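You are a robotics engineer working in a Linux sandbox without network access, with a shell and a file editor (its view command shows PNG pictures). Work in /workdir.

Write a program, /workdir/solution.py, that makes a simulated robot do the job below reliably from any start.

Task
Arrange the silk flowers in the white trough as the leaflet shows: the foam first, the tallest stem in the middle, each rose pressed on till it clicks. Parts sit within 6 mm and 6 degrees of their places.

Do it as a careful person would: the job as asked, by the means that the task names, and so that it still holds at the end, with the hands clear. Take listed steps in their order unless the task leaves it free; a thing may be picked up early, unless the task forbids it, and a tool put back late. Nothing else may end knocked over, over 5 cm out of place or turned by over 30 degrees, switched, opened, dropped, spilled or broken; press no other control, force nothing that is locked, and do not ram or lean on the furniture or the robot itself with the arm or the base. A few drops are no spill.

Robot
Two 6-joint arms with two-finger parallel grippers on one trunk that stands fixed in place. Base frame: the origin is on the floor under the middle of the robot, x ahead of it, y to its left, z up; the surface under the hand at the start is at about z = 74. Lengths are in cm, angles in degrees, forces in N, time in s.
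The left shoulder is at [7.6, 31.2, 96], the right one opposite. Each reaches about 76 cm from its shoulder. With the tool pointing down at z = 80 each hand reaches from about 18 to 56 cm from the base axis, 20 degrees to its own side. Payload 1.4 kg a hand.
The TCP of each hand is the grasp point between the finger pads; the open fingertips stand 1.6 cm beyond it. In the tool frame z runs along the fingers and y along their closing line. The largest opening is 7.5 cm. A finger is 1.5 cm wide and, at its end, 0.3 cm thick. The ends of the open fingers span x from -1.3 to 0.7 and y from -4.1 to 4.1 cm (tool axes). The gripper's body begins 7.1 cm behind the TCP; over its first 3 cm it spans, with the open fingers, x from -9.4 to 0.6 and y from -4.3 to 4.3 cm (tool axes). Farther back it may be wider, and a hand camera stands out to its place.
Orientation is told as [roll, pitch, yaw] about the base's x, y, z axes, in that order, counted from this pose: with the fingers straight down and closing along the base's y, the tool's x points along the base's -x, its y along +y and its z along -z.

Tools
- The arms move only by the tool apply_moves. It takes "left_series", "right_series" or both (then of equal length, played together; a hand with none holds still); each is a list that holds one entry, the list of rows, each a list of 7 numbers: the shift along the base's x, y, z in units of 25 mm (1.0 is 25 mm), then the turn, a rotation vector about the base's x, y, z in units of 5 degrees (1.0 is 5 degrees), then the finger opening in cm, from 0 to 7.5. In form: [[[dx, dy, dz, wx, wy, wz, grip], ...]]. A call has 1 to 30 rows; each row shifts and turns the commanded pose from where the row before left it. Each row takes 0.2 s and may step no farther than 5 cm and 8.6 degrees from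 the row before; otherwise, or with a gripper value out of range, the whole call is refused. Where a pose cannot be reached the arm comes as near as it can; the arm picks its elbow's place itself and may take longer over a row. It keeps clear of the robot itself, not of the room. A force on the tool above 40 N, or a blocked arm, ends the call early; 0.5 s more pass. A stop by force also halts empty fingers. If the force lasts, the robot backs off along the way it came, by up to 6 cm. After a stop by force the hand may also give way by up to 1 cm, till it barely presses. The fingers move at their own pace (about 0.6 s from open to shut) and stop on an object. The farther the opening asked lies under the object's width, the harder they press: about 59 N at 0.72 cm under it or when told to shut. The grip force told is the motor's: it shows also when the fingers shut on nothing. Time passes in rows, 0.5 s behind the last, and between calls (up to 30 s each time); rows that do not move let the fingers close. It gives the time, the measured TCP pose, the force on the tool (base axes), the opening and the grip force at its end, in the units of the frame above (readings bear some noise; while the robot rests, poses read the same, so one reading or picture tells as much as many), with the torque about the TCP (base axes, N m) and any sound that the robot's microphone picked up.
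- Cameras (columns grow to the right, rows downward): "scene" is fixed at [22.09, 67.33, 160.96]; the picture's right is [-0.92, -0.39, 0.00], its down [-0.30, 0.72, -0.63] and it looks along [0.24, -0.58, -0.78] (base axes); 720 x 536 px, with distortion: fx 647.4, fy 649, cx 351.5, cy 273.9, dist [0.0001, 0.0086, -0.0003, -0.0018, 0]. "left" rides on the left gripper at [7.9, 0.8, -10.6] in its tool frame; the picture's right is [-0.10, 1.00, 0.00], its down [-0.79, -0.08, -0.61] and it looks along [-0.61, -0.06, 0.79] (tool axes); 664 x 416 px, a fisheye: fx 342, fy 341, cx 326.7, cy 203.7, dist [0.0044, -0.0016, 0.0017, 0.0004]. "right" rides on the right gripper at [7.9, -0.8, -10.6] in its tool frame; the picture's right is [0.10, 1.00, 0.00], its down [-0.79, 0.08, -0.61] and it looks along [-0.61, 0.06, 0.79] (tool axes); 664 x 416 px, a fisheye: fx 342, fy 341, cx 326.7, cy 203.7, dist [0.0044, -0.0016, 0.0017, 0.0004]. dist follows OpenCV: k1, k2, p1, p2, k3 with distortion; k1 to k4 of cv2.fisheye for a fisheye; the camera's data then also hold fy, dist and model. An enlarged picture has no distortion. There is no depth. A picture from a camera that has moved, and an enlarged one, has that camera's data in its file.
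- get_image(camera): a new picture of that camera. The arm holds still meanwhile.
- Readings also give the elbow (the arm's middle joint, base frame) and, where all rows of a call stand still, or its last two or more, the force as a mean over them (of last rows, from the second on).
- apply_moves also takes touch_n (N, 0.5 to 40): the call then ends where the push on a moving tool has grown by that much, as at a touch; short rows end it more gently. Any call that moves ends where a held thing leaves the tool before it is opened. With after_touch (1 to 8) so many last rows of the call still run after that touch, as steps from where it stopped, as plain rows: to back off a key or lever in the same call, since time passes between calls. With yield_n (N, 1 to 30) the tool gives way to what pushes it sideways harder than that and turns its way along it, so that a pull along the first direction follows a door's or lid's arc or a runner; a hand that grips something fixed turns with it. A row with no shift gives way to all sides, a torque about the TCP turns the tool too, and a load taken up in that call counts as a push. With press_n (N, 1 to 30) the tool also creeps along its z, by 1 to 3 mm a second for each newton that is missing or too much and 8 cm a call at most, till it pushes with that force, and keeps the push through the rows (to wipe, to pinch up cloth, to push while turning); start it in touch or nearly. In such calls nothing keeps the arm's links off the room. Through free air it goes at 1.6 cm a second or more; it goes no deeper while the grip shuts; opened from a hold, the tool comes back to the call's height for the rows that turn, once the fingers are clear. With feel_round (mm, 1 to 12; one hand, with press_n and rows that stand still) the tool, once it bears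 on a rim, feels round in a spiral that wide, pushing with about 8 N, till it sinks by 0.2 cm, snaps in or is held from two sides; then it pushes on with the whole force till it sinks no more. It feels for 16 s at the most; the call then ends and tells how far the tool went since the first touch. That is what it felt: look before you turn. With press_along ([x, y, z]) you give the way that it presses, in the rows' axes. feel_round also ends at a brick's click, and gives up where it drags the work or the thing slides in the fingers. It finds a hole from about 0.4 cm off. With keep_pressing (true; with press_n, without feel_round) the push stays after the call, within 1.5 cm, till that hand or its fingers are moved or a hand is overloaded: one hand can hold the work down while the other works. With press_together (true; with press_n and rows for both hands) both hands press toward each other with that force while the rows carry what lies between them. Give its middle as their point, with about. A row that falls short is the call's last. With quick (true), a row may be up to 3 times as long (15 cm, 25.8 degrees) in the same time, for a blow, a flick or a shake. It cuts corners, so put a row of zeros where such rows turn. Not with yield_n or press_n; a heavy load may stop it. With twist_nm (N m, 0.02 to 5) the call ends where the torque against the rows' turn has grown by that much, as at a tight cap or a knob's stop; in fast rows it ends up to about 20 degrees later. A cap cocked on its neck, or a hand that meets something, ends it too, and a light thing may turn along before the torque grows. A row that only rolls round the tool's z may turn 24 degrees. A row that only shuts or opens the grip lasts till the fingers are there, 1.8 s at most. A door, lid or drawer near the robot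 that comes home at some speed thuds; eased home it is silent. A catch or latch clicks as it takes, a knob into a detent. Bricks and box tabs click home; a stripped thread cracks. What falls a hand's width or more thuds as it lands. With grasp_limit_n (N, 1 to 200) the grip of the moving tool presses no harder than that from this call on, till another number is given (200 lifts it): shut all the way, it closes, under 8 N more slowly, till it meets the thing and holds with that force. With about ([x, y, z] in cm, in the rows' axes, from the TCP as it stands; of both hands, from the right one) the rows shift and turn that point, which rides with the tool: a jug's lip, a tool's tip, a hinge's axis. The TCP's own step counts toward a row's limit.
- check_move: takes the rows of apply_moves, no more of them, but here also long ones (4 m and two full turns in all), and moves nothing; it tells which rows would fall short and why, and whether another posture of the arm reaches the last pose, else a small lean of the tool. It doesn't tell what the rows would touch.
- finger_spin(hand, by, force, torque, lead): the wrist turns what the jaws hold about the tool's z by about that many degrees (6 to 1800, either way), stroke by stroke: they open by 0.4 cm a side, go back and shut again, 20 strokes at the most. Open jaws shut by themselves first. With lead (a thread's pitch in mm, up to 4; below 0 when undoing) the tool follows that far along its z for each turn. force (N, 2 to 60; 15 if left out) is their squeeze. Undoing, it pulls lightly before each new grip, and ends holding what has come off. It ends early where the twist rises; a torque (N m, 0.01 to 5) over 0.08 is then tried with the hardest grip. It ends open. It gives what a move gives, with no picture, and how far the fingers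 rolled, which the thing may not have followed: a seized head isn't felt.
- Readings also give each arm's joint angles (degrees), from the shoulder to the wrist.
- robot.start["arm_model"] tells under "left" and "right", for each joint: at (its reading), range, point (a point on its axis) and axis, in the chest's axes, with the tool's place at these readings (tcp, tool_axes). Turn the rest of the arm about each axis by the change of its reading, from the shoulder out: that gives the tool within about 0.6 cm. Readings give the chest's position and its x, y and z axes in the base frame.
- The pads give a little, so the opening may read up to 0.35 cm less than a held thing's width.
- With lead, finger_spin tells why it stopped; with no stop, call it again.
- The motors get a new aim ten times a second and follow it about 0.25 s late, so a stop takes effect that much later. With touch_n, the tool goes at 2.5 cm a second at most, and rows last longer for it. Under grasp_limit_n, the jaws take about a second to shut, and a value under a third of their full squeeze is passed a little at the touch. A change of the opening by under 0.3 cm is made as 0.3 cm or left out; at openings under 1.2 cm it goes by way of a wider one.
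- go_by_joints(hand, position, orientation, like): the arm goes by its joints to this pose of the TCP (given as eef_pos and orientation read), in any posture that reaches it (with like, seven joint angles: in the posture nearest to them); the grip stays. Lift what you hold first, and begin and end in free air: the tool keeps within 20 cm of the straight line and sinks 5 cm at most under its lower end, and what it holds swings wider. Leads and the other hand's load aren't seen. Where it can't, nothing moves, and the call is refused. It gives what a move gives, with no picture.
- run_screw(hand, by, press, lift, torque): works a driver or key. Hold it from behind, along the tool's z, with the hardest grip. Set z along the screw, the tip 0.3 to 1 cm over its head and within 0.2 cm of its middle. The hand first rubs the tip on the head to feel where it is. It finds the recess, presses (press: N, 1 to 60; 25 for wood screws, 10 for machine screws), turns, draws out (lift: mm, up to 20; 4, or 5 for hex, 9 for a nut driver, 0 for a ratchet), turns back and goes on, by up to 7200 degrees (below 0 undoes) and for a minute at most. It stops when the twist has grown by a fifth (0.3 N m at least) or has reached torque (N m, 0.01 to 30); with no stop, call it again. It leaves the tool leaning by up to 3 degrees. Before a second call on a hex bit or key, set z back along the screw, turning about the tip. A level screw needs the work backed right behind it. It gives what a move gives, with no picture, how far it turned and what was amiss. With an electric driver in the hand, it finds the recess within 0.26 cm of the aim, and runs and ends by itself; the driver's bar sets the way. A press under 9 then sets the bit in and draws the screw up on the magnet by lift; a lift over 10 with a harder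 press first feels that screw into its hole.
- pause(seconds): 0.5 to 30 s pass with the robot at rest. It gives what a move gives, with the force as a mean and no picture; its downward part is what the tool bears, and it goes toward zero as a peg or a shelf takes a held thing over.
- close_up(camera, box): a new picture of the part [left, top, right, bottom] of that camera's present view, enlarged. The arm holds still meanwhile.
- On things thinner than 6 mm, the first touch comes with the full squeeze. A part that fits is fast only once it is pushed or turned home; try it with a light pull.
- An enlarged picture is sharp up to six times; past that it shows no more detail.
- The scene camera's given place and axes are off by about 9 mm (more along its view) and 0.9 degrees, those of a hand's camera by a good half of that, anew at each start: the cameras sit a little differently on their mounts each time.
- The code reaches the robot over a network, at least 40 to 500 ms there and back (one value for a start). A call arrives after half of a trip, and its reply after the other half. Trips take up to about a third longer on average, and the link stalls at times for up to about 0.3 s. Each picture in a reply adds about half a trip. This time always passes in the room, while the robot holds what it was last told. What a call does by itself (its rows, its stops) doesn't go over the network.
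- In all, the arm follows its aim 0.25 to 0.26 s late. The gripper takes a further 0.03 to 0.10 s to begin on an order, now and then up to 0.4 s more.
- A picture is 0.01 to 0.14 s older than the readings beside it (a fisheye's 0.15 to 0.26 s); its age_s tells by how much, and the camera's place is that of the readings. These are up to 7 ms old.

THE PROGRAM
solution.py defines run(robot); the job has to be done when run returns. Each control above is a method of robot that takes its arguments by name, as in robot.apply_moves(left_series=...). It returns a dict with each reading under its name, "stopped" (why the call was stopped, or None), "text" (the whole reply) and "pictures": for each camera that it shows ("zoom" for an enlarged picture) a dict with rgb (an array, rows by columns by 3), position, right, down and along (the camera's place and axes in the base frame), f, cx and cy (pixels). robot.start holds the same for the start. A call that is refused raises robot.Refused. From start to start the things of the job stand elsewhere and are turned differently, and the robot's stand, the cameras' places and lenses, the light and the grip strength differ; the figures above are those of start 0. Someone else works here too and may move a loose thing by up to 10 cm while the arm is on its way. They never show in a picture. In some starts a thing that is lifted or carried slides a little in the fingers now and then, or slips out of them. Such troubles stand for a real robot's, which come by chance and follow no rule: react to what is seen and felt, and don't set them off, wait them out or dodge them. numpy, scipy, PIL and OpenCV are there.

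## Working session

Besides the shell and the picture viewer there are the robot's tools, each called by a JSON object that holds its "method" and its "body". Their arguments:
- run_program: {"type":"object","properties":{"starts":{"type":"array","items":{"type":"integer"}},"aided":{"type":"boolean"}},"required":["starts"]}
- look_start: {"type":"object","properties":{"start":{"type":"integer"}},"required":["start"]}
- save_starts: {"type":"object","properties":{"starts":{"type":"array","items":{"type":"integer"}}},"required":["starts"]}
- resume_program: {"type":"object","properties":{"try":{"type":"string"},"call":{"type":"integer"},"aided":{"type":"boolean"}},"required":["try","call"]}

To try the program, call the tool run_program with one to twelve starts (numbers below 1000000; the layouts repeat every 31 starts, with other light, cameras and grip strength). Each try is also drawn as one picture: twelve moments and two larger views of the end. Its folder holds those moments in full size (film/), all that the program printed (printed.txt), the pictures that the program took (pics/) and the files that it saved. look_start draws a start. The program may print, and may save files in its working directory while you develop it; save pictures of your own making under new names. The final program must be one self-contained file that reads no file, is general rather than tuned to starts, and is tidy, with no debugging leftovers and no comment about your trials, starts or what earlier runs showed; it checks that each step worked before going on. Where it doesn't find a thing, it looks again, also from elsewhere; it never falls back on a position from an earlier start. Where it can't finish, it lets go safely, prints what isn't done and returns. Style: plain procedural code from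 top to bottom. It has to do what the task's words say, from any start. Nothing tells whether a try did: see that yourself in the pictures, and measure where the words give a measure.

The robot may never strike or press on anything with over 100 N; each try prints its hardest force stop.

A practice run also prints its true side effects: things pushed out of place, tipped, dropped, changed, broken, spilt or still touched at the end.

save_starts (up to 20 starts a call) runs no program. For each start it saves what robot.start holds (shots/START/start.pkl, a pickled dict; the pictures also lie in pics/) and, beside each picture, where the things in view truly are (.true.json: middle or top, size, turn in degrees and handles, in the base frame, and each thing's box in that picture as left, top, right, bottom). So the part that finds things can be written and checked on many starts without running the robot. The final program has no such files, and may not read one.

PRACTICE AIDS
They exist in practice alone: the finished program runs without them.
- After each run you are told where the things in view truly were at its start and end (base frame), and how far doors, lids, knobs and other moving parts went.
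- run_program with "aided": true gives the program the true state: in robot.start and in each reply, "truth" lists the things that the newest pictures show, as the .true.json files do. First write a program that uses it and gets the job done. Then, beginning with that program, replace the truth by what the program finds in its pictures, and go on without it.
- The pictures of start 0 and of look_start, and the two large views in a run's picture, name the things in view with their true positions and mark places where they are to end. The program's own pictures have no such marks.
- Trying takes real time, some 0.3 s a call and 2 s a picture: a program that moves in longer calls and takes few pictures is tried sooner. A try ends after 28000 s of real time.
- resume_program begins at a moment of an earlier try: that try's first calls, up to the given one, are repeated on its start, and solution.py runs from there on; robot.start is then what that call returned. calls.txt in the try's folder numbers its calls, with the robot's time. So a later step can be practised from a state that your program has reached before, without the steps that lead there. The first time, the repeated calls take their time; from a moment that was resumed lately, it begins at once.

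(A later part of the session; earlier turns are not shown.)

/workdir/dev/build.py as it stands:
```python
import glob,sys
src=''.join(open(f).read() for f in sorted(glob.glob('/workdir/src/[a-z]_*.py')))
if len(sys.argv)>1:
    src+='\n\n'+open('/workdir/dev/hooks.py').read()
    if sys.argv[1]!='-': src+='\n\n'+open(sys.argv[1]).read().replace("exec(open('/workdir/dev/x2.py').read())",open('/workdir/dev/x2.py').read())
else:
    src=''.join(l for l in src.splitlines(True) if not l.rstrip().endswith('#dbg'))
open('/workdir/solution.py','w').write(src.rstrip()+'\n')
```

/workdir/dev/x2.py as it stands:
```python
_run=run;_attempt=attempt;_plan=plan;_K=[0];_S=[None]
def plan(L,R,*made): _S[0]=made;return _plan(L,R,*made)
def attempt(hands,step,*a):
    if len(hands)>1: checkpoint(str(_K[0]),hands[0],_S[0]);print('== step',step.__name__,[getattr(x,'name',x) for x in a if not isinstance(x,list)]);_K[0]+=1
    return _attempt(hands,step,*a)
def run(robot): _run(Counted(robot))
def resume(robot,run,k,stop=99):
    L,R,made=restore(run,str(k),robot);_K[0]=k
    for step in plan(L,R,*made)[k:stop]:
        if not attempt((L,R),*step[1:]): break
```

```bash
cd /workdir; python3 dev/build.py; awk 'length>120' solution.py; grep -n "dbg\|open(\|pickle\|truth" solution.py; grep -n "print(" solution.py; python3 -c "import solution"; cp solution.py tmp/clean_v10.py; rm -rf tmp/src_v10; cp -r src tmp/src_v10; diff tmp/clean_v9.py solution.py | grep '^>' | cut -c1-130; wc -l solution.py
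```

```text
1435:        print(f"The {load.name} has slipped out of the hand.")
1486:            print(f"Trouble: {trouble}.")
1581:        print("Not done: " + ", ".join(step[0] for step in steps) + ".")
1583:        print("The flowers are arranged.")
>     the tool frame; whim is how much it varies its lookouts and approaches, so that a new try differs."""
> 
> # What a hand's camera looks through, in the tool frame: on the way in to a part, and at the stem under a held rose.
> SIGHT_AHEAD = [piece([(7.9, -0.8, -15.6), (7.9, 0.8, -15.6), (2, -0.6, -1), (2, 0.6, -1), (0.6, 0, -2)])]
> SIGHT_BELOW = [piece([(7.9, -0.8, -10.6), (7.9, 0.8, -10.6), (5.2, -0.6, 2.6), (5.2, 0.6, 2.6), (3, 0, 0.8)])]
> def azimuths(hand, foot, grasp, rise, opening, points, sight=SIGHT_AHEAD, widest=180, middle=0):
>     from there at a part with its foot at that point, backs off it, lifts it and keeps its sight free."""
>             hidden = clearance(sight, pose, points) < 0.2
>             cost = abs(swing) / 150 + 0.4 * hidden + RANDOM.uniform(0, hand.whim / 25)
>             options.append((ease(hand, poses, opening, points) - cost, azimuth))
> def azimuths_to_set(hand, part, goal, grasp, points):
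>     """The same for setting a part down with its foot at the goal."""
>     if "rose" in part.name:
>         return azimuths(hand, goal, grasp, 3.5, part.width + 1, points, SIGHT_AHEAD + SIGHT_BELOW, ACROSS)
>     return azimuths(hand, goal, grasp, 6.0, part.width + 1, points)
> 
> 
>     points, options = obstacles(hand, part), []
>     for k, tilt in enumerate((40, 45, 50, 35, 55) if "rose" in part.name else (35, 40, 30, 45, 50, 55)):
>         there, _ = azimuths_to_set(hand, part, goal, grasp, points)[0]
> def carry(hand, part, goal, hover):
>     options = azimuths_to_set(hand, part, goal, inverse(part.local), obstacles(hand))
>     carry(hand, stem, apply(foam.local, mouth) - UP * depth, hover)
>     carry(hand, rose, seat_of(stem), seat_of(stem) + UP * 3.4)
>         merit, azimuth = azimuths(hand, seat_of(stem), grasp, 0, rose.width + 1.5, points, widest=58, middle=square)[0]
>     """Returns what a hand holds to where it was taken from, and lets go once it has found its seat there."""
>     travel(hand, raised(where(on) @ local, rise) @ inverse(load.local))
>     if on is not None:
>         confirm(hand, on, needed=False)
>     ahead = facing(tool(hand))
>     for shift in [np.zeros(3)] + [0.4 * towards(ahead + side) for side in (0, 180, 90, 270, 45, 225, 135, 315)]:
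>         place = frame(shift) @ where(on) @ local
>         hold(hand, load, raised(place, rise - 1.5))
>         if lower(hand, load, place) < 0.45:
>             break
1583 solution.py
```

{"method": "run_program", "body": {"starts": [311,313,314,316,317,318,319,320,321,323,324,325]}}

```text
start 311: the program ran to its end; ended at 1397 s after 1071 calls; force stops 0; side effects: none; picture: runs/077_start311/film.png
truly, at the start (base frame, cm): white trough middle [49.7, 4.1, 76.9], turned -90.0 degrees; foam block middle [36.5, 6.8, 77.3], turned -94.0 degrees; short stem middle [46.9, 43.2, 80.7], turned -68.0 degrees; medium stem middle [49.9, 48.5, 82.5], turned -68.0 degrees; tall stem middle [56.0, 34.7, 84.3], turned -68.0 degrees; medium stem middle [53.1, 41.7, 82.5], turned -68.0 degrees; short stem middle [49.7, 36.3, 80.7], turned -68.0 degrees; leaf sprig middle [40.9, 45.0, 81.8], turned -68.0 degrees; leaf sprig middle [46.5, 31.1, 81.8], turned -68.0 degrees; blue silk rose middle [47.8, -33.0, 77.4], turned -106.0 degrees; white silk rose middle [54.0, -38.4, 77.4], turned -106.0 degrees; pink silk rose middle [49.7, -26.2, 77.4], turned -106.0 degrees; white silk rose middle [57.9, -25.0, 77.4], turned -106.0 degrees; blue silk rose middle [56.0, -31.7, 77.4], turned -106.0 degrees; stem stand middle [48.8, 39.9, 76.1], turned -68.0 degrees; flower head stand middle [52.1, -30.6, 75.1], turned -106.0 degrees
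truly, at the end (base frame, cm): white trough middle [49.7, 4.1, 76.9], turned -90.0 degrees; foam block middle [49.7, 4.0, 78.0], turned -90.0 degrees; short stem middle [49.8, 13.2, 83.1], turned 154.0 degrees; medium stem middle [49.8, 8.7, 84.9], turned -117.0 degrees; tall stem middle [49.7, 4.1, 86.7], turned -99.0 degrees; medium stem middle [49.7, -0.6, 84.9], turned -64.0 degrees; short stem middle [49.7, -5.2, 83.1], turned -52.0 degrees; leaf sprig middle [49.6, 17.2, 84.1], turned -170.0 degrees; leaf sprig middle [49.8, -9.3, 84.2], turned -118.0 degrees; blue silk rose middle [50.0, 13.2, 89.6], turned -93.0 degrees; white silk rose middle [50.0, 8.7, 93.2], turned -105.0 degrees; pink silk rose middle [49.7, 4.1, 96.8], turned -65.0 degrees; white silk rose middle [49.7, -0.6, 93.2], turned -72.0 degrees; blue silk rose middle [49.7, -5.2, 89.6], turned -40.0 degrees; stem stand middle [48.7, 39.9, 76.1], turned -68.0 degrees; flower head stand middle [52.0, -30.5, 75.1], turned -106.0 degrees
The flowers are arranged.

start 313: the program ran to its end; ended at 1313 s after 1018 calls; force stops 0; side effects: none; picture: runs/077_start313/film.png
truly, at the start (base frame, cm): white trough middle [49.7, 4.1, 76.9], turned -90.0 degrees; foam block middle [36.7, 4.1, 77.3], turned -90.0 degrees; short stem middle [43.3, 39.5, 80.7], turned -70.0 degrees; medium stem middle [46.4, 44.6, 82.5], turned -70.0 degrees; tall stem middle [52.1, 30.7, 84.3], turned -70.0 degrees; medium stem middle [49.5, 37.8, 82.5], turned -70.0 degrees; short stem middle [45.9, 32.4, 80.7], turned -70.0 degrees; leaf sprig middle [37.3, 41.4, 81.8], turned -70.0 degrees; leaf sprig middle [42.5, 27.4, 81.8], turned -70.0 degrees; blue silk rose middle [40.9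, -30.3, 77.4], turned -116.0 degrees; white silk rose middle [46.1, -36.7, 77.4], turned -116.0 degrees; pink silk rose middle [43.9, -24.0, 77.4], turned -116.0 degrees; white silk rose middle [52.2, -24.1, 77.4], turned -116.0 degrees; blue silk rose middle [49.1, -30.4, 77.4], turned -116.0 degrees; flower head stand middle [45.5, -28.7, 75.1], turned -116.0 degrees; stem stand middle [45.0, 36.1, 76.1], turned -70.0 degrees
truly, at the end (base frame, cm): white trough middle [49.7, 4.1, 76.9], turned -90.0 degrees; foam block middle [49.6, 4.0, 78.0], turned -90.0 degrees; short stem middle [49.6, 13.2, 83.1], turned -153.0 degrees; medium stem middle [49.6, 8.7, 84.9], turned -114.0 degrees; tall stem middle [49.7, 3.9, 86.7], turned -99.0 degrees; medium stem middle [49.6, -0.6, 84.9], turned -63.0 degrees; short stem middle [49.7, -5.3, 83.1], turned -41.0 degrees; leaf sprig middle [49.8, 17.3, 84.2], turned -35.0 degrees; leaf sprig middle [49.8, -9.1, 84.2], turned -122.0 degrees; blue silk rose middle [49.6, 13.2, 89.6], turned -141.0 degrees; white silk rose middle [49.6, 8.7, 93.2], turned -52.0 degrees; pink silk rose middle [49.7, 3.9, 96.8], turned -81.0 degrees; white silk rose middle [49.6, -0.6, 93.2], turned -95.0 degrees; blue silk rose middle [49.8, -5.4, 89.6], turned -36.0 degrees; flower head stand middle [45.4, -28.6, 75.1], turned -116.0 degrees; stem stand middle [45.0, 36.1, 76.1], turned -70.0 degrees
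The flowers are arranged.

start 314: the program ran to its end; ended at 1761 s after 1048 calls; force stops 0; side effects: none; picture: runs/077_start314/film.png
truly, at the start (base frame, cm): white trough middle [49.7, 4.1, 76.9], turned -90.0 degrees; foam block middle [37.5, -0.4, 77.3], turned -92.0 degrees; short stem middle [46.5, 42.6, 80.7], turned -95.0 degrees; medium stem middle [51.6, 46.0, 82.5], turned -95.0 degrees; tall stem middle [50.8, 30.9, 84.3], turned -95.0 degrees; medium stem middle [51.4, 38.4, 82.5], turned -95.0 degrees; short stem middle [45.9, 35.1, 80.7], turned -95.0 degrees; leaf sprig middle [42.0, 46.9, 81.8], turned -95.0 degrees; leaf sprig middle [40.7, 32.0, 81.8], turned -95.0 degrees; blue silk rose middle [46.4, -36.6, 77.4], turned -66.0 degrees; white silk rose middle [54.6, -36.8, 77.4], turned -66.0 degrees; pink silk rose middle [43.5, -30.2, 77.4], turned -66.0 degrees; white silk rose middle [49.0, -24.0, 77.4], turned -66.0 degrees; blue silk rose middle [51.8, -30.4, 77.4], turned -66.0 degrees; stem stand middle [46.7, 38.8, 76.1], turned -95.0 degrees; flower head stand middle [48.2, -32.0, 75.1], turned -66.0 degrees
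truly, at the end (base frame, cm): white trough middle [49.7, 4.1, 76.9], turned -90.0 degrees; foam block middle [49.7, 4.0, 78.0], turned -90.0 degrees; short stem middle [49.7, 13.2, 83.1], turned 169.0 degrees; medium stem middle [49.6, 8.6, 84.9], turned -135.0 degrees; tall stem middle [49.7, 4.1, 86.7], turned -126.0 degrees; medium stem middle [49.7, -0.6, 84.9], turned -81.0 degrees; short stem middle [49.7, -5.2, 83.1], turned -45.0 degrees; leaf sprig middle [49.9, 17.1, 84.2], turned -67.0 degrees; leaf sprig middle [49.8, -9.0, 84.2], turned -146.0 degrees; blue silk rose middle [49.7, 13.2, 89.6], turned -51.0 degrees; white silk rose middle [49.6, 8.6, 93.2], turned -79.0 degrees; pink silk rose middle [49.7, 4.1, 96.8], turned 7.0 degrees; white silk rose middle [49.7, -0.6, 93.2], turned -26.0 degrees; blue silk rose middle [49.7, -5.2, 89.6], turned -52.0 degrees; flower head stand middle [48.0, -32.0, 75.1], turned -66.0 degrees; stem stand middle [46.6, 38.8, 76.1], turned -95.0 degrees
The flowers are arranged.

start 316: the program ran to its end; ended at 1362 s after 1119 calls; force stops 0; side effects: none; picture: runs/077_start316/film.png
truly, at the start (base frame, cm): white trough middle [50.4, 4.6, 76.9], turned -92.0 degrees; foam block middle [36.8, -6.3, 77.3], turned -96.0 degrees; short stem middle [53.5, 41.4, 80.7], turned -109.0 degrees; medium stem middle [59.2, 43.4, 82.5], turned -109.0 degrees; tall stem middle [54.9, 29.0, 84.3], turned -109.0 degrees; medium stem middle [57.3, 36.1, 82.5], turned -109.0 degrees; short stem middle [51.1, 34.2, 80.7], turned -109.0 degrees; leaf sprig middle [50.1, 46.6, 81.8], turned -109.0 degrees; leaf sprig middle [45.4, 32.4, 81.8], turned -109.0 degrees; blue silk rose middle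 [39.6, -33.4, 77.4], turned -118.0 degrees; white silk rose middle [44.6, -40.0, 77.4], turned -118.0 degrees; pink silk rose middle [43.0, -27.2, 77.4], turned -118.0 degrees; white silk rose middle [51.2, -27.7, 77.4], turned -118.0 degrees; blue silk rose middle [47.9, -33.9, 77.4], turned -118.0 degrees; flower head stand middle [44.4, -32.0, 75.1], turned -118.0 degrees; stem stand middle [52.8, 37.6, 76.1], turned -109.0 degrees
truly, at the end (base frame, cm): white trough middle [50.4, 4.6, 76.9], turned -92.0 degrees; foam block middle [50.4, 4.5, 78.0], turned -92.0 degrees; short stem middle [50.7, 13.6, 83.1], turned -156.0 degrees; medium stem middle [50.5, 9.1, 84.9], turned -155.0 degrees; tall stem middle [50.4, 4.4, 86.7], turned -135.0 degrees; medium stem middle [50.2, -0.1, 84.9], turned -101.0 degrees; short stem middle [50.1, -4.7, 83.1], turned -47.0 degrees; leaf sprig middle [50.8, 17.7, 84.1], turned -82.0 degrees; leaf sprig middle [50.0, -8.8, 84.1], turned -164.0 degrees; blue silk rose middle [50.7, 13.6, 89.6], turned -96.0 degrees; white silk rose middle [50.5, 9.1, 93.2], turned -105.0 degrees; pink silk rose middle [50.4, 4.4, 96.8], turned -70.0 degrees; white silk rose middle [50.2, -0.1, 93.2], turned -65.0 degrees; blue silk rose middle [50.2, -4.7, 89.6], turned -43.0 degrees; flower head stand middle [44.2, -32.0, 75.1], turned -118.0 degrees; stem stand middle [52.7, 37.6, 76.1], turned -109.0 degrees
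Trouble: the left hand does not get to where it should.
The flowers are arranged.

start 317: the program ran to its end; ended at 1603 s after 1347 calls; force stops 0; side effects: none; picture: runs/077_start317/film.png
truly, at the start (base frame, cm): white trough middle [49.7, 4.1, 76.9], turned -90.0 degrees; foam block middle [36.6, 3.1, 77.3], turned -90.0 degrees; short stem middle [48.1, 39.1, 80.7], turned -100.0 degrees; medium stem middle [53.5, 42.0, 82.5], turned -100.0 degrees; tall stem middle [51.4, 27.1, 84.3], turned -100.0 degrees; medium stem middle [52.6, 34.5, 82.5], turned -100.0 degrees; short stem middle [46.9, 31.7, 80.7], turned -100.0 degrees; leaf sprig middle [44.0, 43.8, 81.8], turned -100.0 degrees; leaf sprig middle [41.5, 29.0, 81.8], turned -100.0 degrees; blue silk rose middle [56.1, -32.0, 77.4], turned -70.0 degrees; white silk rose middle [64.3, -32.7, 77.4], turned -70.0 degrees; pink silk rose middle [53.7, -25.4, 77.4], turned -70.0 degrees; white silk rose middle [59.6, -19.5, 77.4], turned -70.0 degrees; blue silk rose middle [61.9, -26.1, 77.4], turned -70.0 degrees; stem stand middle [48.0, 35.3, 76.1], turned -100.0 degrees; flower head stand middle [58.2, -27.5, 75.1], turned -70.0 degrees
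truly, at the end (base frame, cm): white trough middle [49.7, 4.1, 76.9], turned -90.0 degrees; foam block middle [49.8, 4.0, 78.0], turned -90.0 degrees; short stem middle [49.8, 13.3, 83.1], turned 171.0 degrees; medium stem middle [49.8, 8.6, 84.9], turned -134.0 degrees; tall stem middle [49.7, 4.1, 86.7], turned -115.0 degrees; medium stem middle [49.8, -0.6, 84.9], turned -78.0 degrees; short stem middle [49.8, -5.1, 83.1], turned -45.0 degrees; leaf sprig middle [49.8, 17.3, 84.2], turned -72.0 degrees; leaf sprig middle [49.8, -9.2, 84.1], turned -126.0 degrees; blue silk rose middle [50.0, 13.5, 89.6], turned -24.0 degrees; white silk rose middle [49.8, 8.6, 93.2], turned -70.0 degrees; pink silk rose middle [49.7, 4.1, 96.8], turned -31.0 degrees; white silk rose middle [49.8, -0.6, 93.2], turned -32.0 degrees; blue silk rose middle [49.8, -5.1, 89.6], turned -32.0 degrees; stem stand middle [47.9, 35.3, 76.1], turned -100.0 degrees; flower head stand middle [58.0, -27.6, 75.1], turned -70.0 degrees
The flowers are arranged.

start 318: the program ran to its end; ended at 1455 s after 1023 calls; force stops 0; side effects: none; picture: runs/077_start318/film.png
truly, at the start (base frame, cm): white trough middle [49.7, 4.1, 76.9], turned -90.0 degrees; foam block middle [36.9, 1.7, 77.3], turned -94.0 degrees; short stem middle [49.5, 39.8, 80.7], turned -64.0 degrees; medium stem middle [52.1, 45.3, 82.5], turned -64.0 degrees; tall stem middle [59.2, 32.0, 84.3], turned -64.0 degrees; medium stem middle [55.8, 38.8, 82.5], turned -64.0 degrees; short stem middle [52.8, 33.1, 80.7], turned -64.0 degrees; leaf sprig middle [43.4, 41.2, 81.8], turned -64.0 degrees; leaf sprig middle [50.0, 27.7, 81.8], turned -64.0 degrees; blue silk rose middle [48.7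, -30.8, 77.4], turned -121.0 degrees; white silk rose middle [53.3, -37.7, 77.4], turned -121.0 degrees; pink silk rose middle [52.3, -24.8, 77.4], turned -121.0 degrees; white silk rose middle [60.6, -25.7, 77.4], turned -121.0 degrees; blue silk rose middle [56.9, -31.7, 77.4], turned -121.0 degrees; flower head stand middle [53.5, -29.6, 75.1], turned -121.0 degrees; stem stand middle [51.6, 36.7, 76.1], turned -64.0 degrees
truly, at the end (base frame, cm): white trough middle [49.7, 4.1, 76.9], turned -90.0 degrees; foam block middle [49.7, 4.0, 78.0], turned -90.0 degrees; short stem middle [49.6, 13.2, 83.1], turned -99.0 degrees; medium stem middle [49.7, 8.6, 84.9], turned -104.0 degrees; tall stem middle [49.7, 4.1, 86.7], turned -100.0 degrees; medium stem middle [49.7, -0.6, 84.9], turned -63.0 degrees; short stem middle [49.7, -5.2, 83.1], turned -50.0 degrees; leaf sprig middle [49.7, 17.2, 84.1], turned -29.0 degrees; leaf sprig middle [49.6, -9.0, 84.2], turned -110.0 degrees; blue silk rose middle [49.7, -5.2, 89.6], turned -83.0 degrees; white silk rose middle [49.7, -0.6, 93.2], turned -57.0 degrees; pink silk rose middle [49.7, 4.1, 96.8], turned -77.0 degrees; white silk rose middle [49.7, 8.6, 93.2], turned -85.0 degrees; blue silk rose middle [49.6, 13.2, 89.6], turned -41.0 degrees; flower head stand middle [53.3, -29.6, 75.1], turned -121.0 degrees; stem stand middle [51.5, 36.7, 76.1], turned -64.0 degrees
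The flowers are arranged.

start 319: the program ran to its end; ended at 1537 s after 1151 calls; force stops 0; side effects: none; picture: runs/077_start319/film.png
truly, at the start (base frame, cm): white trough middle [49.7, 4.1, 76.9], turned -90.0 degrees; foam block middle [36.8, 2.0, 77.3], turned -93.0 degrees; short stem middle [51.1, 39.8, 80.7], turned -92.0 degrees; medium stem middle [56.0, 43.3, 82.5], turned -92.0 degrees; tall stem middle [56.0, 28.3, 84.3], turned -92.0 degrees; medium stem middle [56.2, 35.8, 82.5], turned -92.0 degrees; short stem middle [50.8, 32.3, 80.7], turned -92.0 degrees; leaf sprig middle [46.4, 43.8, 81.8], turned -92.0 degrees; leaf sprig middle [45.8, 28.8, 81.8], turned -92.0 degrees; blue silk rose middle [50.0, -35.3, 77.4], turned -64.0 degrees; white silk rose middle [58.3, -35.1, 77.4], turned -64.0 degrees; pink silk rose middle [46.9, -29.0, 77.4], turned -64.0 degrees; white silk rose middle [52.2, -22.6, 77.4], turned -64.0 degrees; blue silk rose middle [55.2, -28.9, 77.4], turned -64.0 degrees; flower head stand middle [51.6, -30.6, 75.1], turned -64.0 degrees; stem stand middle [51.5, 36.0, 76.1], turned -92.0 degrees
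truly, at the end (base frame, cm): white trough middle [49.7, 4.1, 76.9], turned -90.0 degrees; foam block middle [49.7, 4.0, 78.0], turned -90.0 degrees; short stem middle [49.7, 13.2, 83.1], turned -154.0 degrees; medium stem middle [49.7, 8.7, 84.9], turned -146.0 degrees; tall stem middle [49.7, 4.0, 86.7], turned -121.0 degrees; medium stem middle [49.7, -0.5, 84.9], turned -99.0 degrees; short stem middle [49.7, -5.2, 83.1], turned -43.0 degrees; leaf sprig middle [49.8, 17.4, 84.2], turned -59.0 degrees; leaf sprig middle [49.7, -9.1, 84.1], turned -134.0 degrees; blue silk rose middle [49.7, -5.2, 89.6], turned -39.0 degrees; white silk rose middle [49.7, -0.5, 93.2], turned -8.0 degrees; pink silk rose middle [49.7, 4.0, 96.8], turned -22.0 degrees; white silk rose middle [49.7, 8.7, 93.2], turned -65.0 degrees; blue silk rose middle [49.7, 13.2, 89.6], turned -48.0 degrees; flower head stand middle [51.4, -30.6, 75.1], turned -64.0 degrees; stem stand middle [51.5, 36.0, 76.1], turned -92.0 degrees
The flowers are arranged.

start 320: the program ran to its end; ended at 1445 s after 1159 calls; force stops 0; side effects: none; picture: runs/077_start320/film.png
truly, at the start (base frame, cm): white trough middle [49.7, 4.1, 76.9], turned -90.0 degrees; foam block middle [36.7, 4.1, 77.3], turned -90.0 degrees; short stem middle [51.0, 40.5, 80.7], turned -94.0 degrees; medium stem middle [56.0, 43.9, 82.5], turned -94.0 degrees; tall stem middle [55.4, 28.8, 84.3], turned -94.0 degrees; medium stem middle [55.9, 36.3, 82.5], turned -94.0 degrees; short stem middle [50.5, 33.0, 80.7], turned -94.0 degrees; leaf sprig middle [46.4, 44.7, 81.8], turned -94.0 degrees; leaf sprig middle [45.4, 29.7, 81.8], turned -94.0 degrees; blue silk rose middle [45.4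, -29.3, 77.4], turned -118.0 degrees; white silk rose middle [50.4, -35.9, 77.4], turned -118.0 degrees; pink silk rose middle [48.6, -23.1, 77.4], turned -118.0 degrees; white silk rose middle [56.9, -23.6, 77.4], turned -118.0 degrees; blue silk rose middle [53.6, -29.7, 77.4], turned -118.0 degrees; flower head stand middle [50.1, -27.9, 75.1], turned -118.0 degrees; stem stand middle [51.2, 36.7, 76.1], turned -94.0 degrees
truly, at the end (base frame, cm): white trough middle [49.7, 4.1, 76.9], turned -90.0 degrees; foam block middle [49.6, 4.0, 78.0], turned -90.0 degrees; short stem middle [49.6, 13.2, 83.1], turned -149.0 degrees; medium stem middle [49.6, 8.6, 84.9], turned -174.0 degrees; tall stem middle [49.6, 4.1, 86.7], turned -117.0 degrees; medium stem middle [49.6, -0.5, 84.9], turned -99.0 degrees; short stem middle [49.6, -5.1, 83.1], turned -44.0 degrees; leaf sprig middle [49.8, 17.4, 84.2], turned -64.0 degrees; leaf sprig middle [49.8, -9.2, 84.2], turned -134.0 degrees; blue silk rose middle [49.6, -5.2, 89.6], turned -56.0 degrees; white silk rose middle [49.6, 8.6, 93.2], turned -60.0 degrees; pink silk rose middle [49.6, 4.1, 96.8], turned -82.0 degrees; white silk rose middle [49.6, -0.5, 93.2], turned -67.0 degrees; blue silk rose middle [49.6, 13.2, 89.6], turned -79.0 degrees; flower head stand middle [49.8, -27.8, 75.1], turned -118.0 degrees; stem stand middle [51.2, 36.7, 76.1], turned -94.0 degrees
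The flowers are arranged.

start 321: the program ran to its end; ended at 1391 s after 1141 calls; force stops 0; side effects: none; picture: runs/077_start321/film.png
truly, at the start (base frame, cm): white trough middle [49.7, 4.1, 76.9], turned -90.0 degrees; foam block middle [36.7, 5.6, 77.3], turned -93.0 degrees; short stem middle [54.4, 41.7, 80.7], turned -84.0 degrees; medium stem middle [58.8, 46.0, 82.5], turned -84.0 degrees; tall stem middle [60.8, 31.0, 84.3], turned -84.0 degrees; medium stem middle [59.9, 38.5, 82.5], turned -84.0 degrees; short stem middle [55.1, 34.3, 80.7], turned -84.0 degrees; leaf sprig middle [49.1, 45.1, 81.8], turned -84.0 degrees; leaf sprig middle [50.7, 30.2, 81.8], turned -84.0 degrees; blue silk rose middle [45.2, -33.5, 77.4], turned -99.0 degrees; white silk rose middle [52.1, -38.0, 77.4], turned -99.0 degrees; pink silk rose middle [46.2, -26.5, 77.4], turned -99.0 degrees; white silk rose middle [54.2, -24.2, 77.4], turned -99.0 degrees; blue silk rose middle [53.1, -31.1, 77.4], turned -99.0 degrees; stem stand middle [55.2, 38.1, 76.1], turned -84.0 degrees; flower head stand middle [49.2, -30.5, 75.1], turned -99.0 degrees
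truly, at the end (base frame, cm): white trough middle [49.7, 4.1, 76.9], turned -90.0 degrees; foam block middle [49.6, 4.0, 78.0], turned -90.0 degrees; short stem middle [49.6, 13.1, 83.1], turned -153.0 degrees; medium stem middle [49.6, 8.6, 84.9], turned -122.0 degrees; tall stem middle [49.6, 4.0, 86.7], turned -117.0 degrees; medium stem middle [49.7, -0.6, 84.9], turned -70.0 degrees; short stem middle [49.7, -5.2, 83.1], turned -45.0 degrees; leaf sprig middle [49.6, 17.2, 84.1], turned -57.0 degrees; leaf sprig middle [49.7, -9.2, 84.1], turned -145.0 degrees; blue silk rose middle [49.7, -5.2, 89.6], turned -51.0 degrees; white silk rose middle [49.6, 8.6, 93.2], turned -87.0 degrees; pink silk rose middle [49.6, 4.0, 96.8], turned -60.0 degrees; white silk rose middle [49.7, -0.6, 93.2], turned -62.0 degrees; blue silk rose middle [49.4, 13.0, 89.6], turned -80.0 degrees; flower head stand middle [49.0, -30.5, 75.1], turned -98.0 degrees; stem stand middle [55.2, 38.1, 76.1], turned -84.0 degrees
The flowers are arranged.

start 323: the program ran to its end; ended at 1326 s after 1108 calls; force stops 0; side effects: none; picture: runs/077_start323/film.png
truly, at the start (base frame, cm): white trough middle [49.7, 4.1, 76.9], turned -90.0 degrees; foam block middle [36.8, 3.2, 77.3], turned -94.0 degrees; short stem middle [55.8, 38.0, 80.7], turned -106.0 degrees; medium stem middle [61.4, 40.4, 82.5], turned -106.0 degrees; tall stem middle [57.8, 25.7, 84.3], turned -106.0 degrees; medium stem middle [59.8, 33.0, 82.5], turned -106.0 degrees; short stem middle [53.7, 30.8, 80.7], turned -106.0 degrees; leaf sprig middle [52.1, 43.1, 81.8], turned -106.0 degrees; leaf sprig middle [48.1, 28.7, 81.8], turned -106.0 degrees; blue silk rose middle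 [49.4, -28.7, 77.4], turned -106.0 degrees; white silk rose middle [55.6, -34.1, 77.4], turned -106.0 degrees; pink silk rose middle [51.4, -21.9, 77.4], turned -106.0 degrees; white silk rose middle [59.5, -20.7, 77.4], turned -106.0 degrees; blue silk rose middle [57.6, -27.4, 77.4], turned -106.0 degrees; flower head stand middle [53.8, -26.3, 75.1], turned -106.0 degrees; stem stand middle [55.2, 34.3, 76.1], turned -106.0 degrees
truly, at the end (base frame, cm): white trough middle [49.7, 4.1, 76.9], turned -90.0 degrees; foam block middle [49.7, 4.0, 78.0], turned -90.0 degrees; short stem middle [49.6, 13.2, 83.1], turned -84.0 degrees; medium stem middle [49.6, 8.6, 84.9], turned -137.0 degrees; tall stem middle [49.6, 4.0, 86.7], turned -135.0 degrees; medium stem middle [49.7, -0.6, 84.9], turned -94.0 degrees; short stem middle [49.7, -5.2, 83.1], turned -48.0 degrees; leaf sprig middle [49.6, 17.3, 84.1], turned -61.0 degrees; leaf sprig middle [49.7, -9.1, 84.1], turned -161.0 degrees; blue silk rose middle [49.7, -5.2, 89.6], turned -56.0 degrees; white silk rose middle [49.6, 8.6, 93.2], turned -51.0 degrees; pink silk rose middle [49.6, 4.0, 96.8], turned -71.0 degrees; white silk rose middle [49.7, -0.6, 93.2], turned -60.0 degrees; blue silk rose middle [49.6, 13.2, 89.6], turned -76.0 degrees; flower head stand middle [53.4, -26.3, 75.1], turned -107.0 degrees; stem stand middle [55.2, 34.3, 76.1], turned -106.0 degrees
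The flowers are arranged.

start 324: the program ran to its end; ended at 1525 s after 1016 calls; force stops 0; side effects: none; picture: runs/077_start324/film.png
truly, at the start (base frame, cm): white trough middle [49.7, 4.1, 76.9], turned -90.0 degrees; foam block middle [38.3, -1.9, 77.3], turned -86.0 degrees; short stem middle [55.2, 38.6, 80.7], turned -106.0 degrees; medium stem middle [60.9, 40.9, 82.5], turned -106.0 degrees; tall stem middle [57.3, 26.2, 84.3], turned -106.0 degrees; medium stem middle [59.3, 33.5, 82.5], turned -106.0 degrees; short stem middle [53.2, 31.3, 80.7], turned -106.0 degrees; leaf sprig middle [51.6, 43.6, 81.8], turned -106.0 degrees; leaf sprig middle [47.6, 29.2, 81.8], turned -106.0 degrees; blue silk rose middle [49.2, -34.2, 77.4], turned -84.0 degrees; white silk rose middle [57.0, -36.9, 77.4], turned -84.0 degrees; pink silk rose middle [48.5, -27.3, 77.4], turned -84.0 degrees; white silk rose middle [55.6, -23.0, 77.4], turned -84.0 degrees; blue silk rose middle [56.3, -30.0, 77.4], turned -84.0 degrees; flower head stand middle [52.3, -30.4, 75.1], turned -84.0 degrees; stem stand middle [54.7, 34.8, 76.1], turned -106.0 degrees
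truly, at the end (base frame, cm): white trough middle [49.7, 4.1, 76.9], turned -90.0 degrees; foam block middle [49.7, 4.0, 78.0], turned -90.0 degrees; short stem middle [49.7, 13.2, 83.1], turned -150.0 degrees; medium stem middle [49.7, 8.7, 84.9], turned 170.0 degrees; tall stem middle [49.6, 4.0, 86.7], turned -133.0 degrees; medium stem middle [49.7, -0.6, 84.9], turned -101.0 degrees; short stem middle [49.7, -5.2, 83.1], turned -45.0 degrees; leaf sprig middle [49.8, 17.1, 84.2], turned -66.0 degrees; leaf sprig middle [49.8, -9.3, 84.2], turned -160.0 degrees; blue silk rose middle [49.7, -5.2, 89.6], turned -42.0 degrees; white silk rose middle [49.7, 8.7, 93.2], turned -33.0 degrees; pink silk rose middle [49.6, 4.0, 96.8], turned -43.0 degrees; white silk rose middle [49.7, -0.6, 93.2], turned -36.0 degrees; blue silk rose middle [49.7, 13.2, 89.6], turned -81.0 degrees; flower head stand middle [52.1, -30.5, 75.1], turned -84.0 degrees; stem stand middle [54.6, 34.8, 76.1], turned -106.0 degrees
The flowers are arranged.

start 325: the program ran to its end; ended at 1747 s after 1052 calls; force stops 0; side effects: none; picture: runs/077_start325/film.png
truly, at the start (base frame, cm): white trough middle [49.7, 4.1, 76.9], turned -90.0 degrees; foam block middle [36.6, 6.0, 77.3], turned -89.0 degrees; short stem middle [53.4, 41.7, 80.7], turned -103.0 degrees; medium stem middle [58.9, 44.3, 82.5], turned -103.0 degrees; tall stem middle [56.1, 29.5, 84.3], turned -103.0 degrees; medium stem middle [57.7, 36.9, 82.5], turned -103.0 degrees; short stem middle [51.8, 34.4, 80.7], turned -103.0 degrees; leaf sprig middle [49.5, 46.6, 81.8], turned -103.0 degrees; leaf sprig middle [46.3, 31.9, 81.8], turned -103.0 degrees; blue silk rose middle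 [44.9, -33.1, 77.4], turned -118.0 degrees; white silk rose middle [49.9, -39.7, 77.4], turned -118.0 degrees; pink silk rose middle [48.2, -26.9, 77.4], turned -118.0 degrees; white silk rose middle [56.5, -27.3, 77.4], turned -118.0 degrees; blue silk rose middle [53.2, -33.5, 77.4], turned -118.0 degrees; flower head stand middle [49.7, -31.6, 75.1], turned -118.0 degrees; stem stand middle [53.1, 37.9, 76.1], turned -103.0 degrees
truly, at the end (base frame, cm): white trough middle [49.7, 4.1, 76.9], turned -90.0 degrees; foam block middle [49.6, 4.1, 78.0], turned -90.0 degrees; short stem middle [49.7, 13.2, 83.1], turned -153.0 degrees; medium stem middle [49.7, 8.7, 84.9], turned -135.0 degrees; tall stem middle [49.6, 4.0, 86.7], turned -132.0 degrees; medium stem middle [49.7, -0.6, 84.9], turned -81.0 degrees; short stem middle [49.6, -5.1, 83.1], turned -40.0 degrees; leaf sprig middle [49.5, 17.4, 84.2], turned -70.0 degrees; leaf sprig middle [49.7, -9.2, 84.1], turned -161.0 degrees; blue silk rose middle [49.6, -5.1, 89.6], turned -61.0 degrees; white silk rose middle [49.7, 8.7, 93.2], turned -65.0 degrees; pink silk rose middle [49.6, 4.0, 96.8], turned -78.0 degrees; white silk rose middle [49.7, -0.6, 93.2], turned -75.0 degrees; blue silk rose middle [49.7, 13.2, 89.6], turned -76.0 degrees; flower head stand middle [49.5, -31.6, 75.1], turned -118.0 degrees; stem stand middle [53.1, 37.9, 76.1], turned -103.0 degrees
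The flowers are arranged.
```

View /workdir/runs/077_start321/film.png

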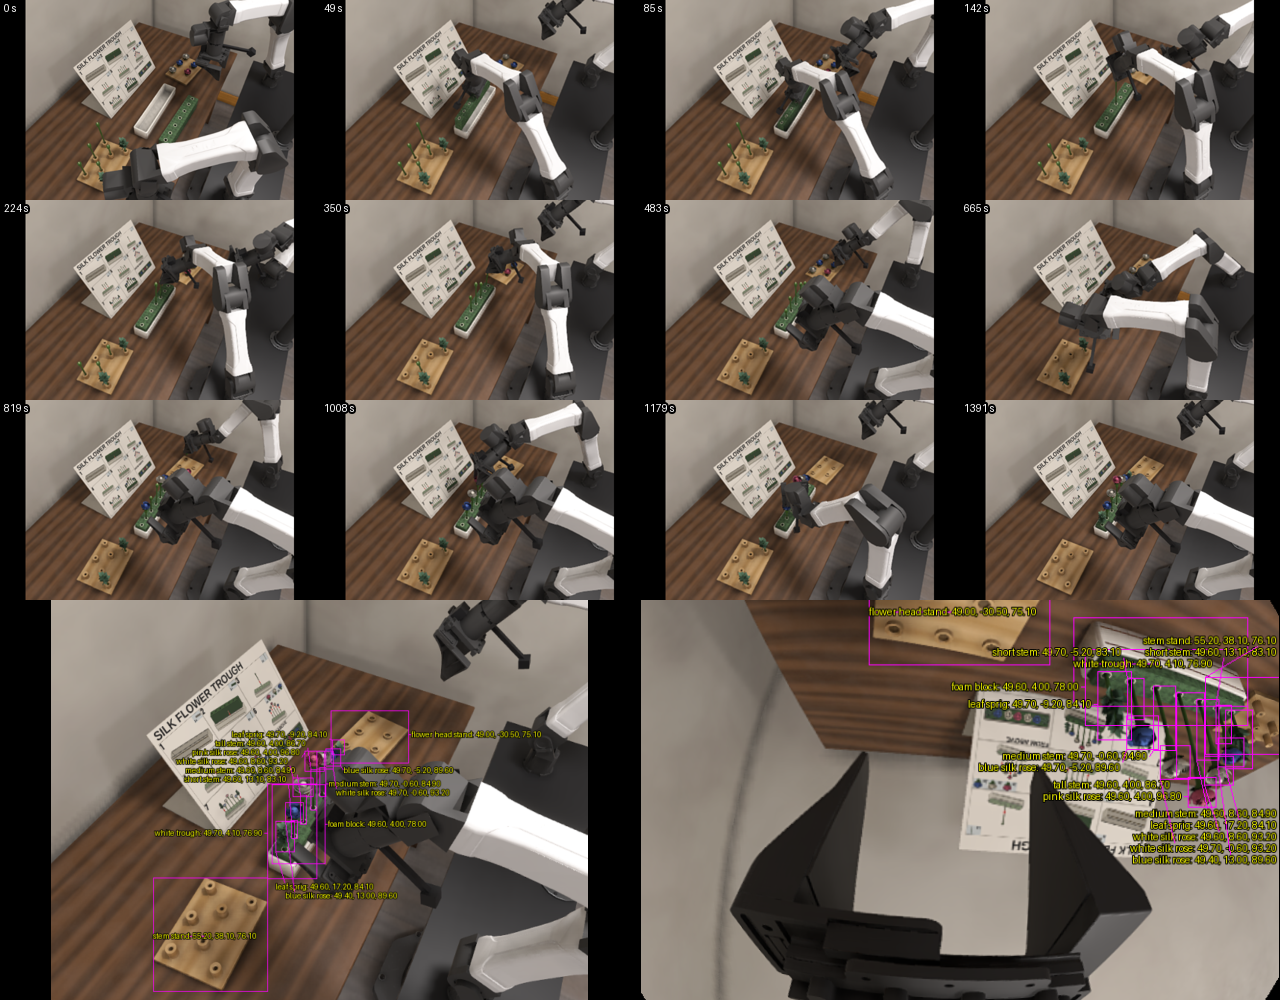

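```bash
cd /workdir; cmp solution.py runs/077_start321/solution.py && echo "same as tested"; grep -n "#" solution.py | cut -c1-130; grep -n -i "start [0-9]\|trial\|earlier run\|debug" solution.py; cat runs/077_*/printed.txt | sort | uniq -c
```

```text
same as tested
16:# ---------------------------------------------------------------- poses (4 x 4 matrices)
78:# ---------------------------------------------------------------- shapes (lists of convex pieces)
186:# ---------------------------------------------------------------- pictures
481:# ---------------------------------------------------------------- the arms
483:OVERREACH = -7  # the joint margin under which an arm is stretched too far to be steered
645:# ---------------------------------------------------------------- the things and the room between them
790:# ---------------------------------------------------------------- looking
992:# ---------------------------------------------------------------- the steps
995:ACROSS = 52  # the widest azimuth from which a rose is set on, so that the other hand has room to watch
997:# What a hand's camera looks through, in the tool frame: on the way in to a part, and at the stem under a held rose.
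1425:# ---------------------------------------------------------------- the job
     12 The flowers are arranged.
      1 Trouble: the left hand does not get to where it should.
```

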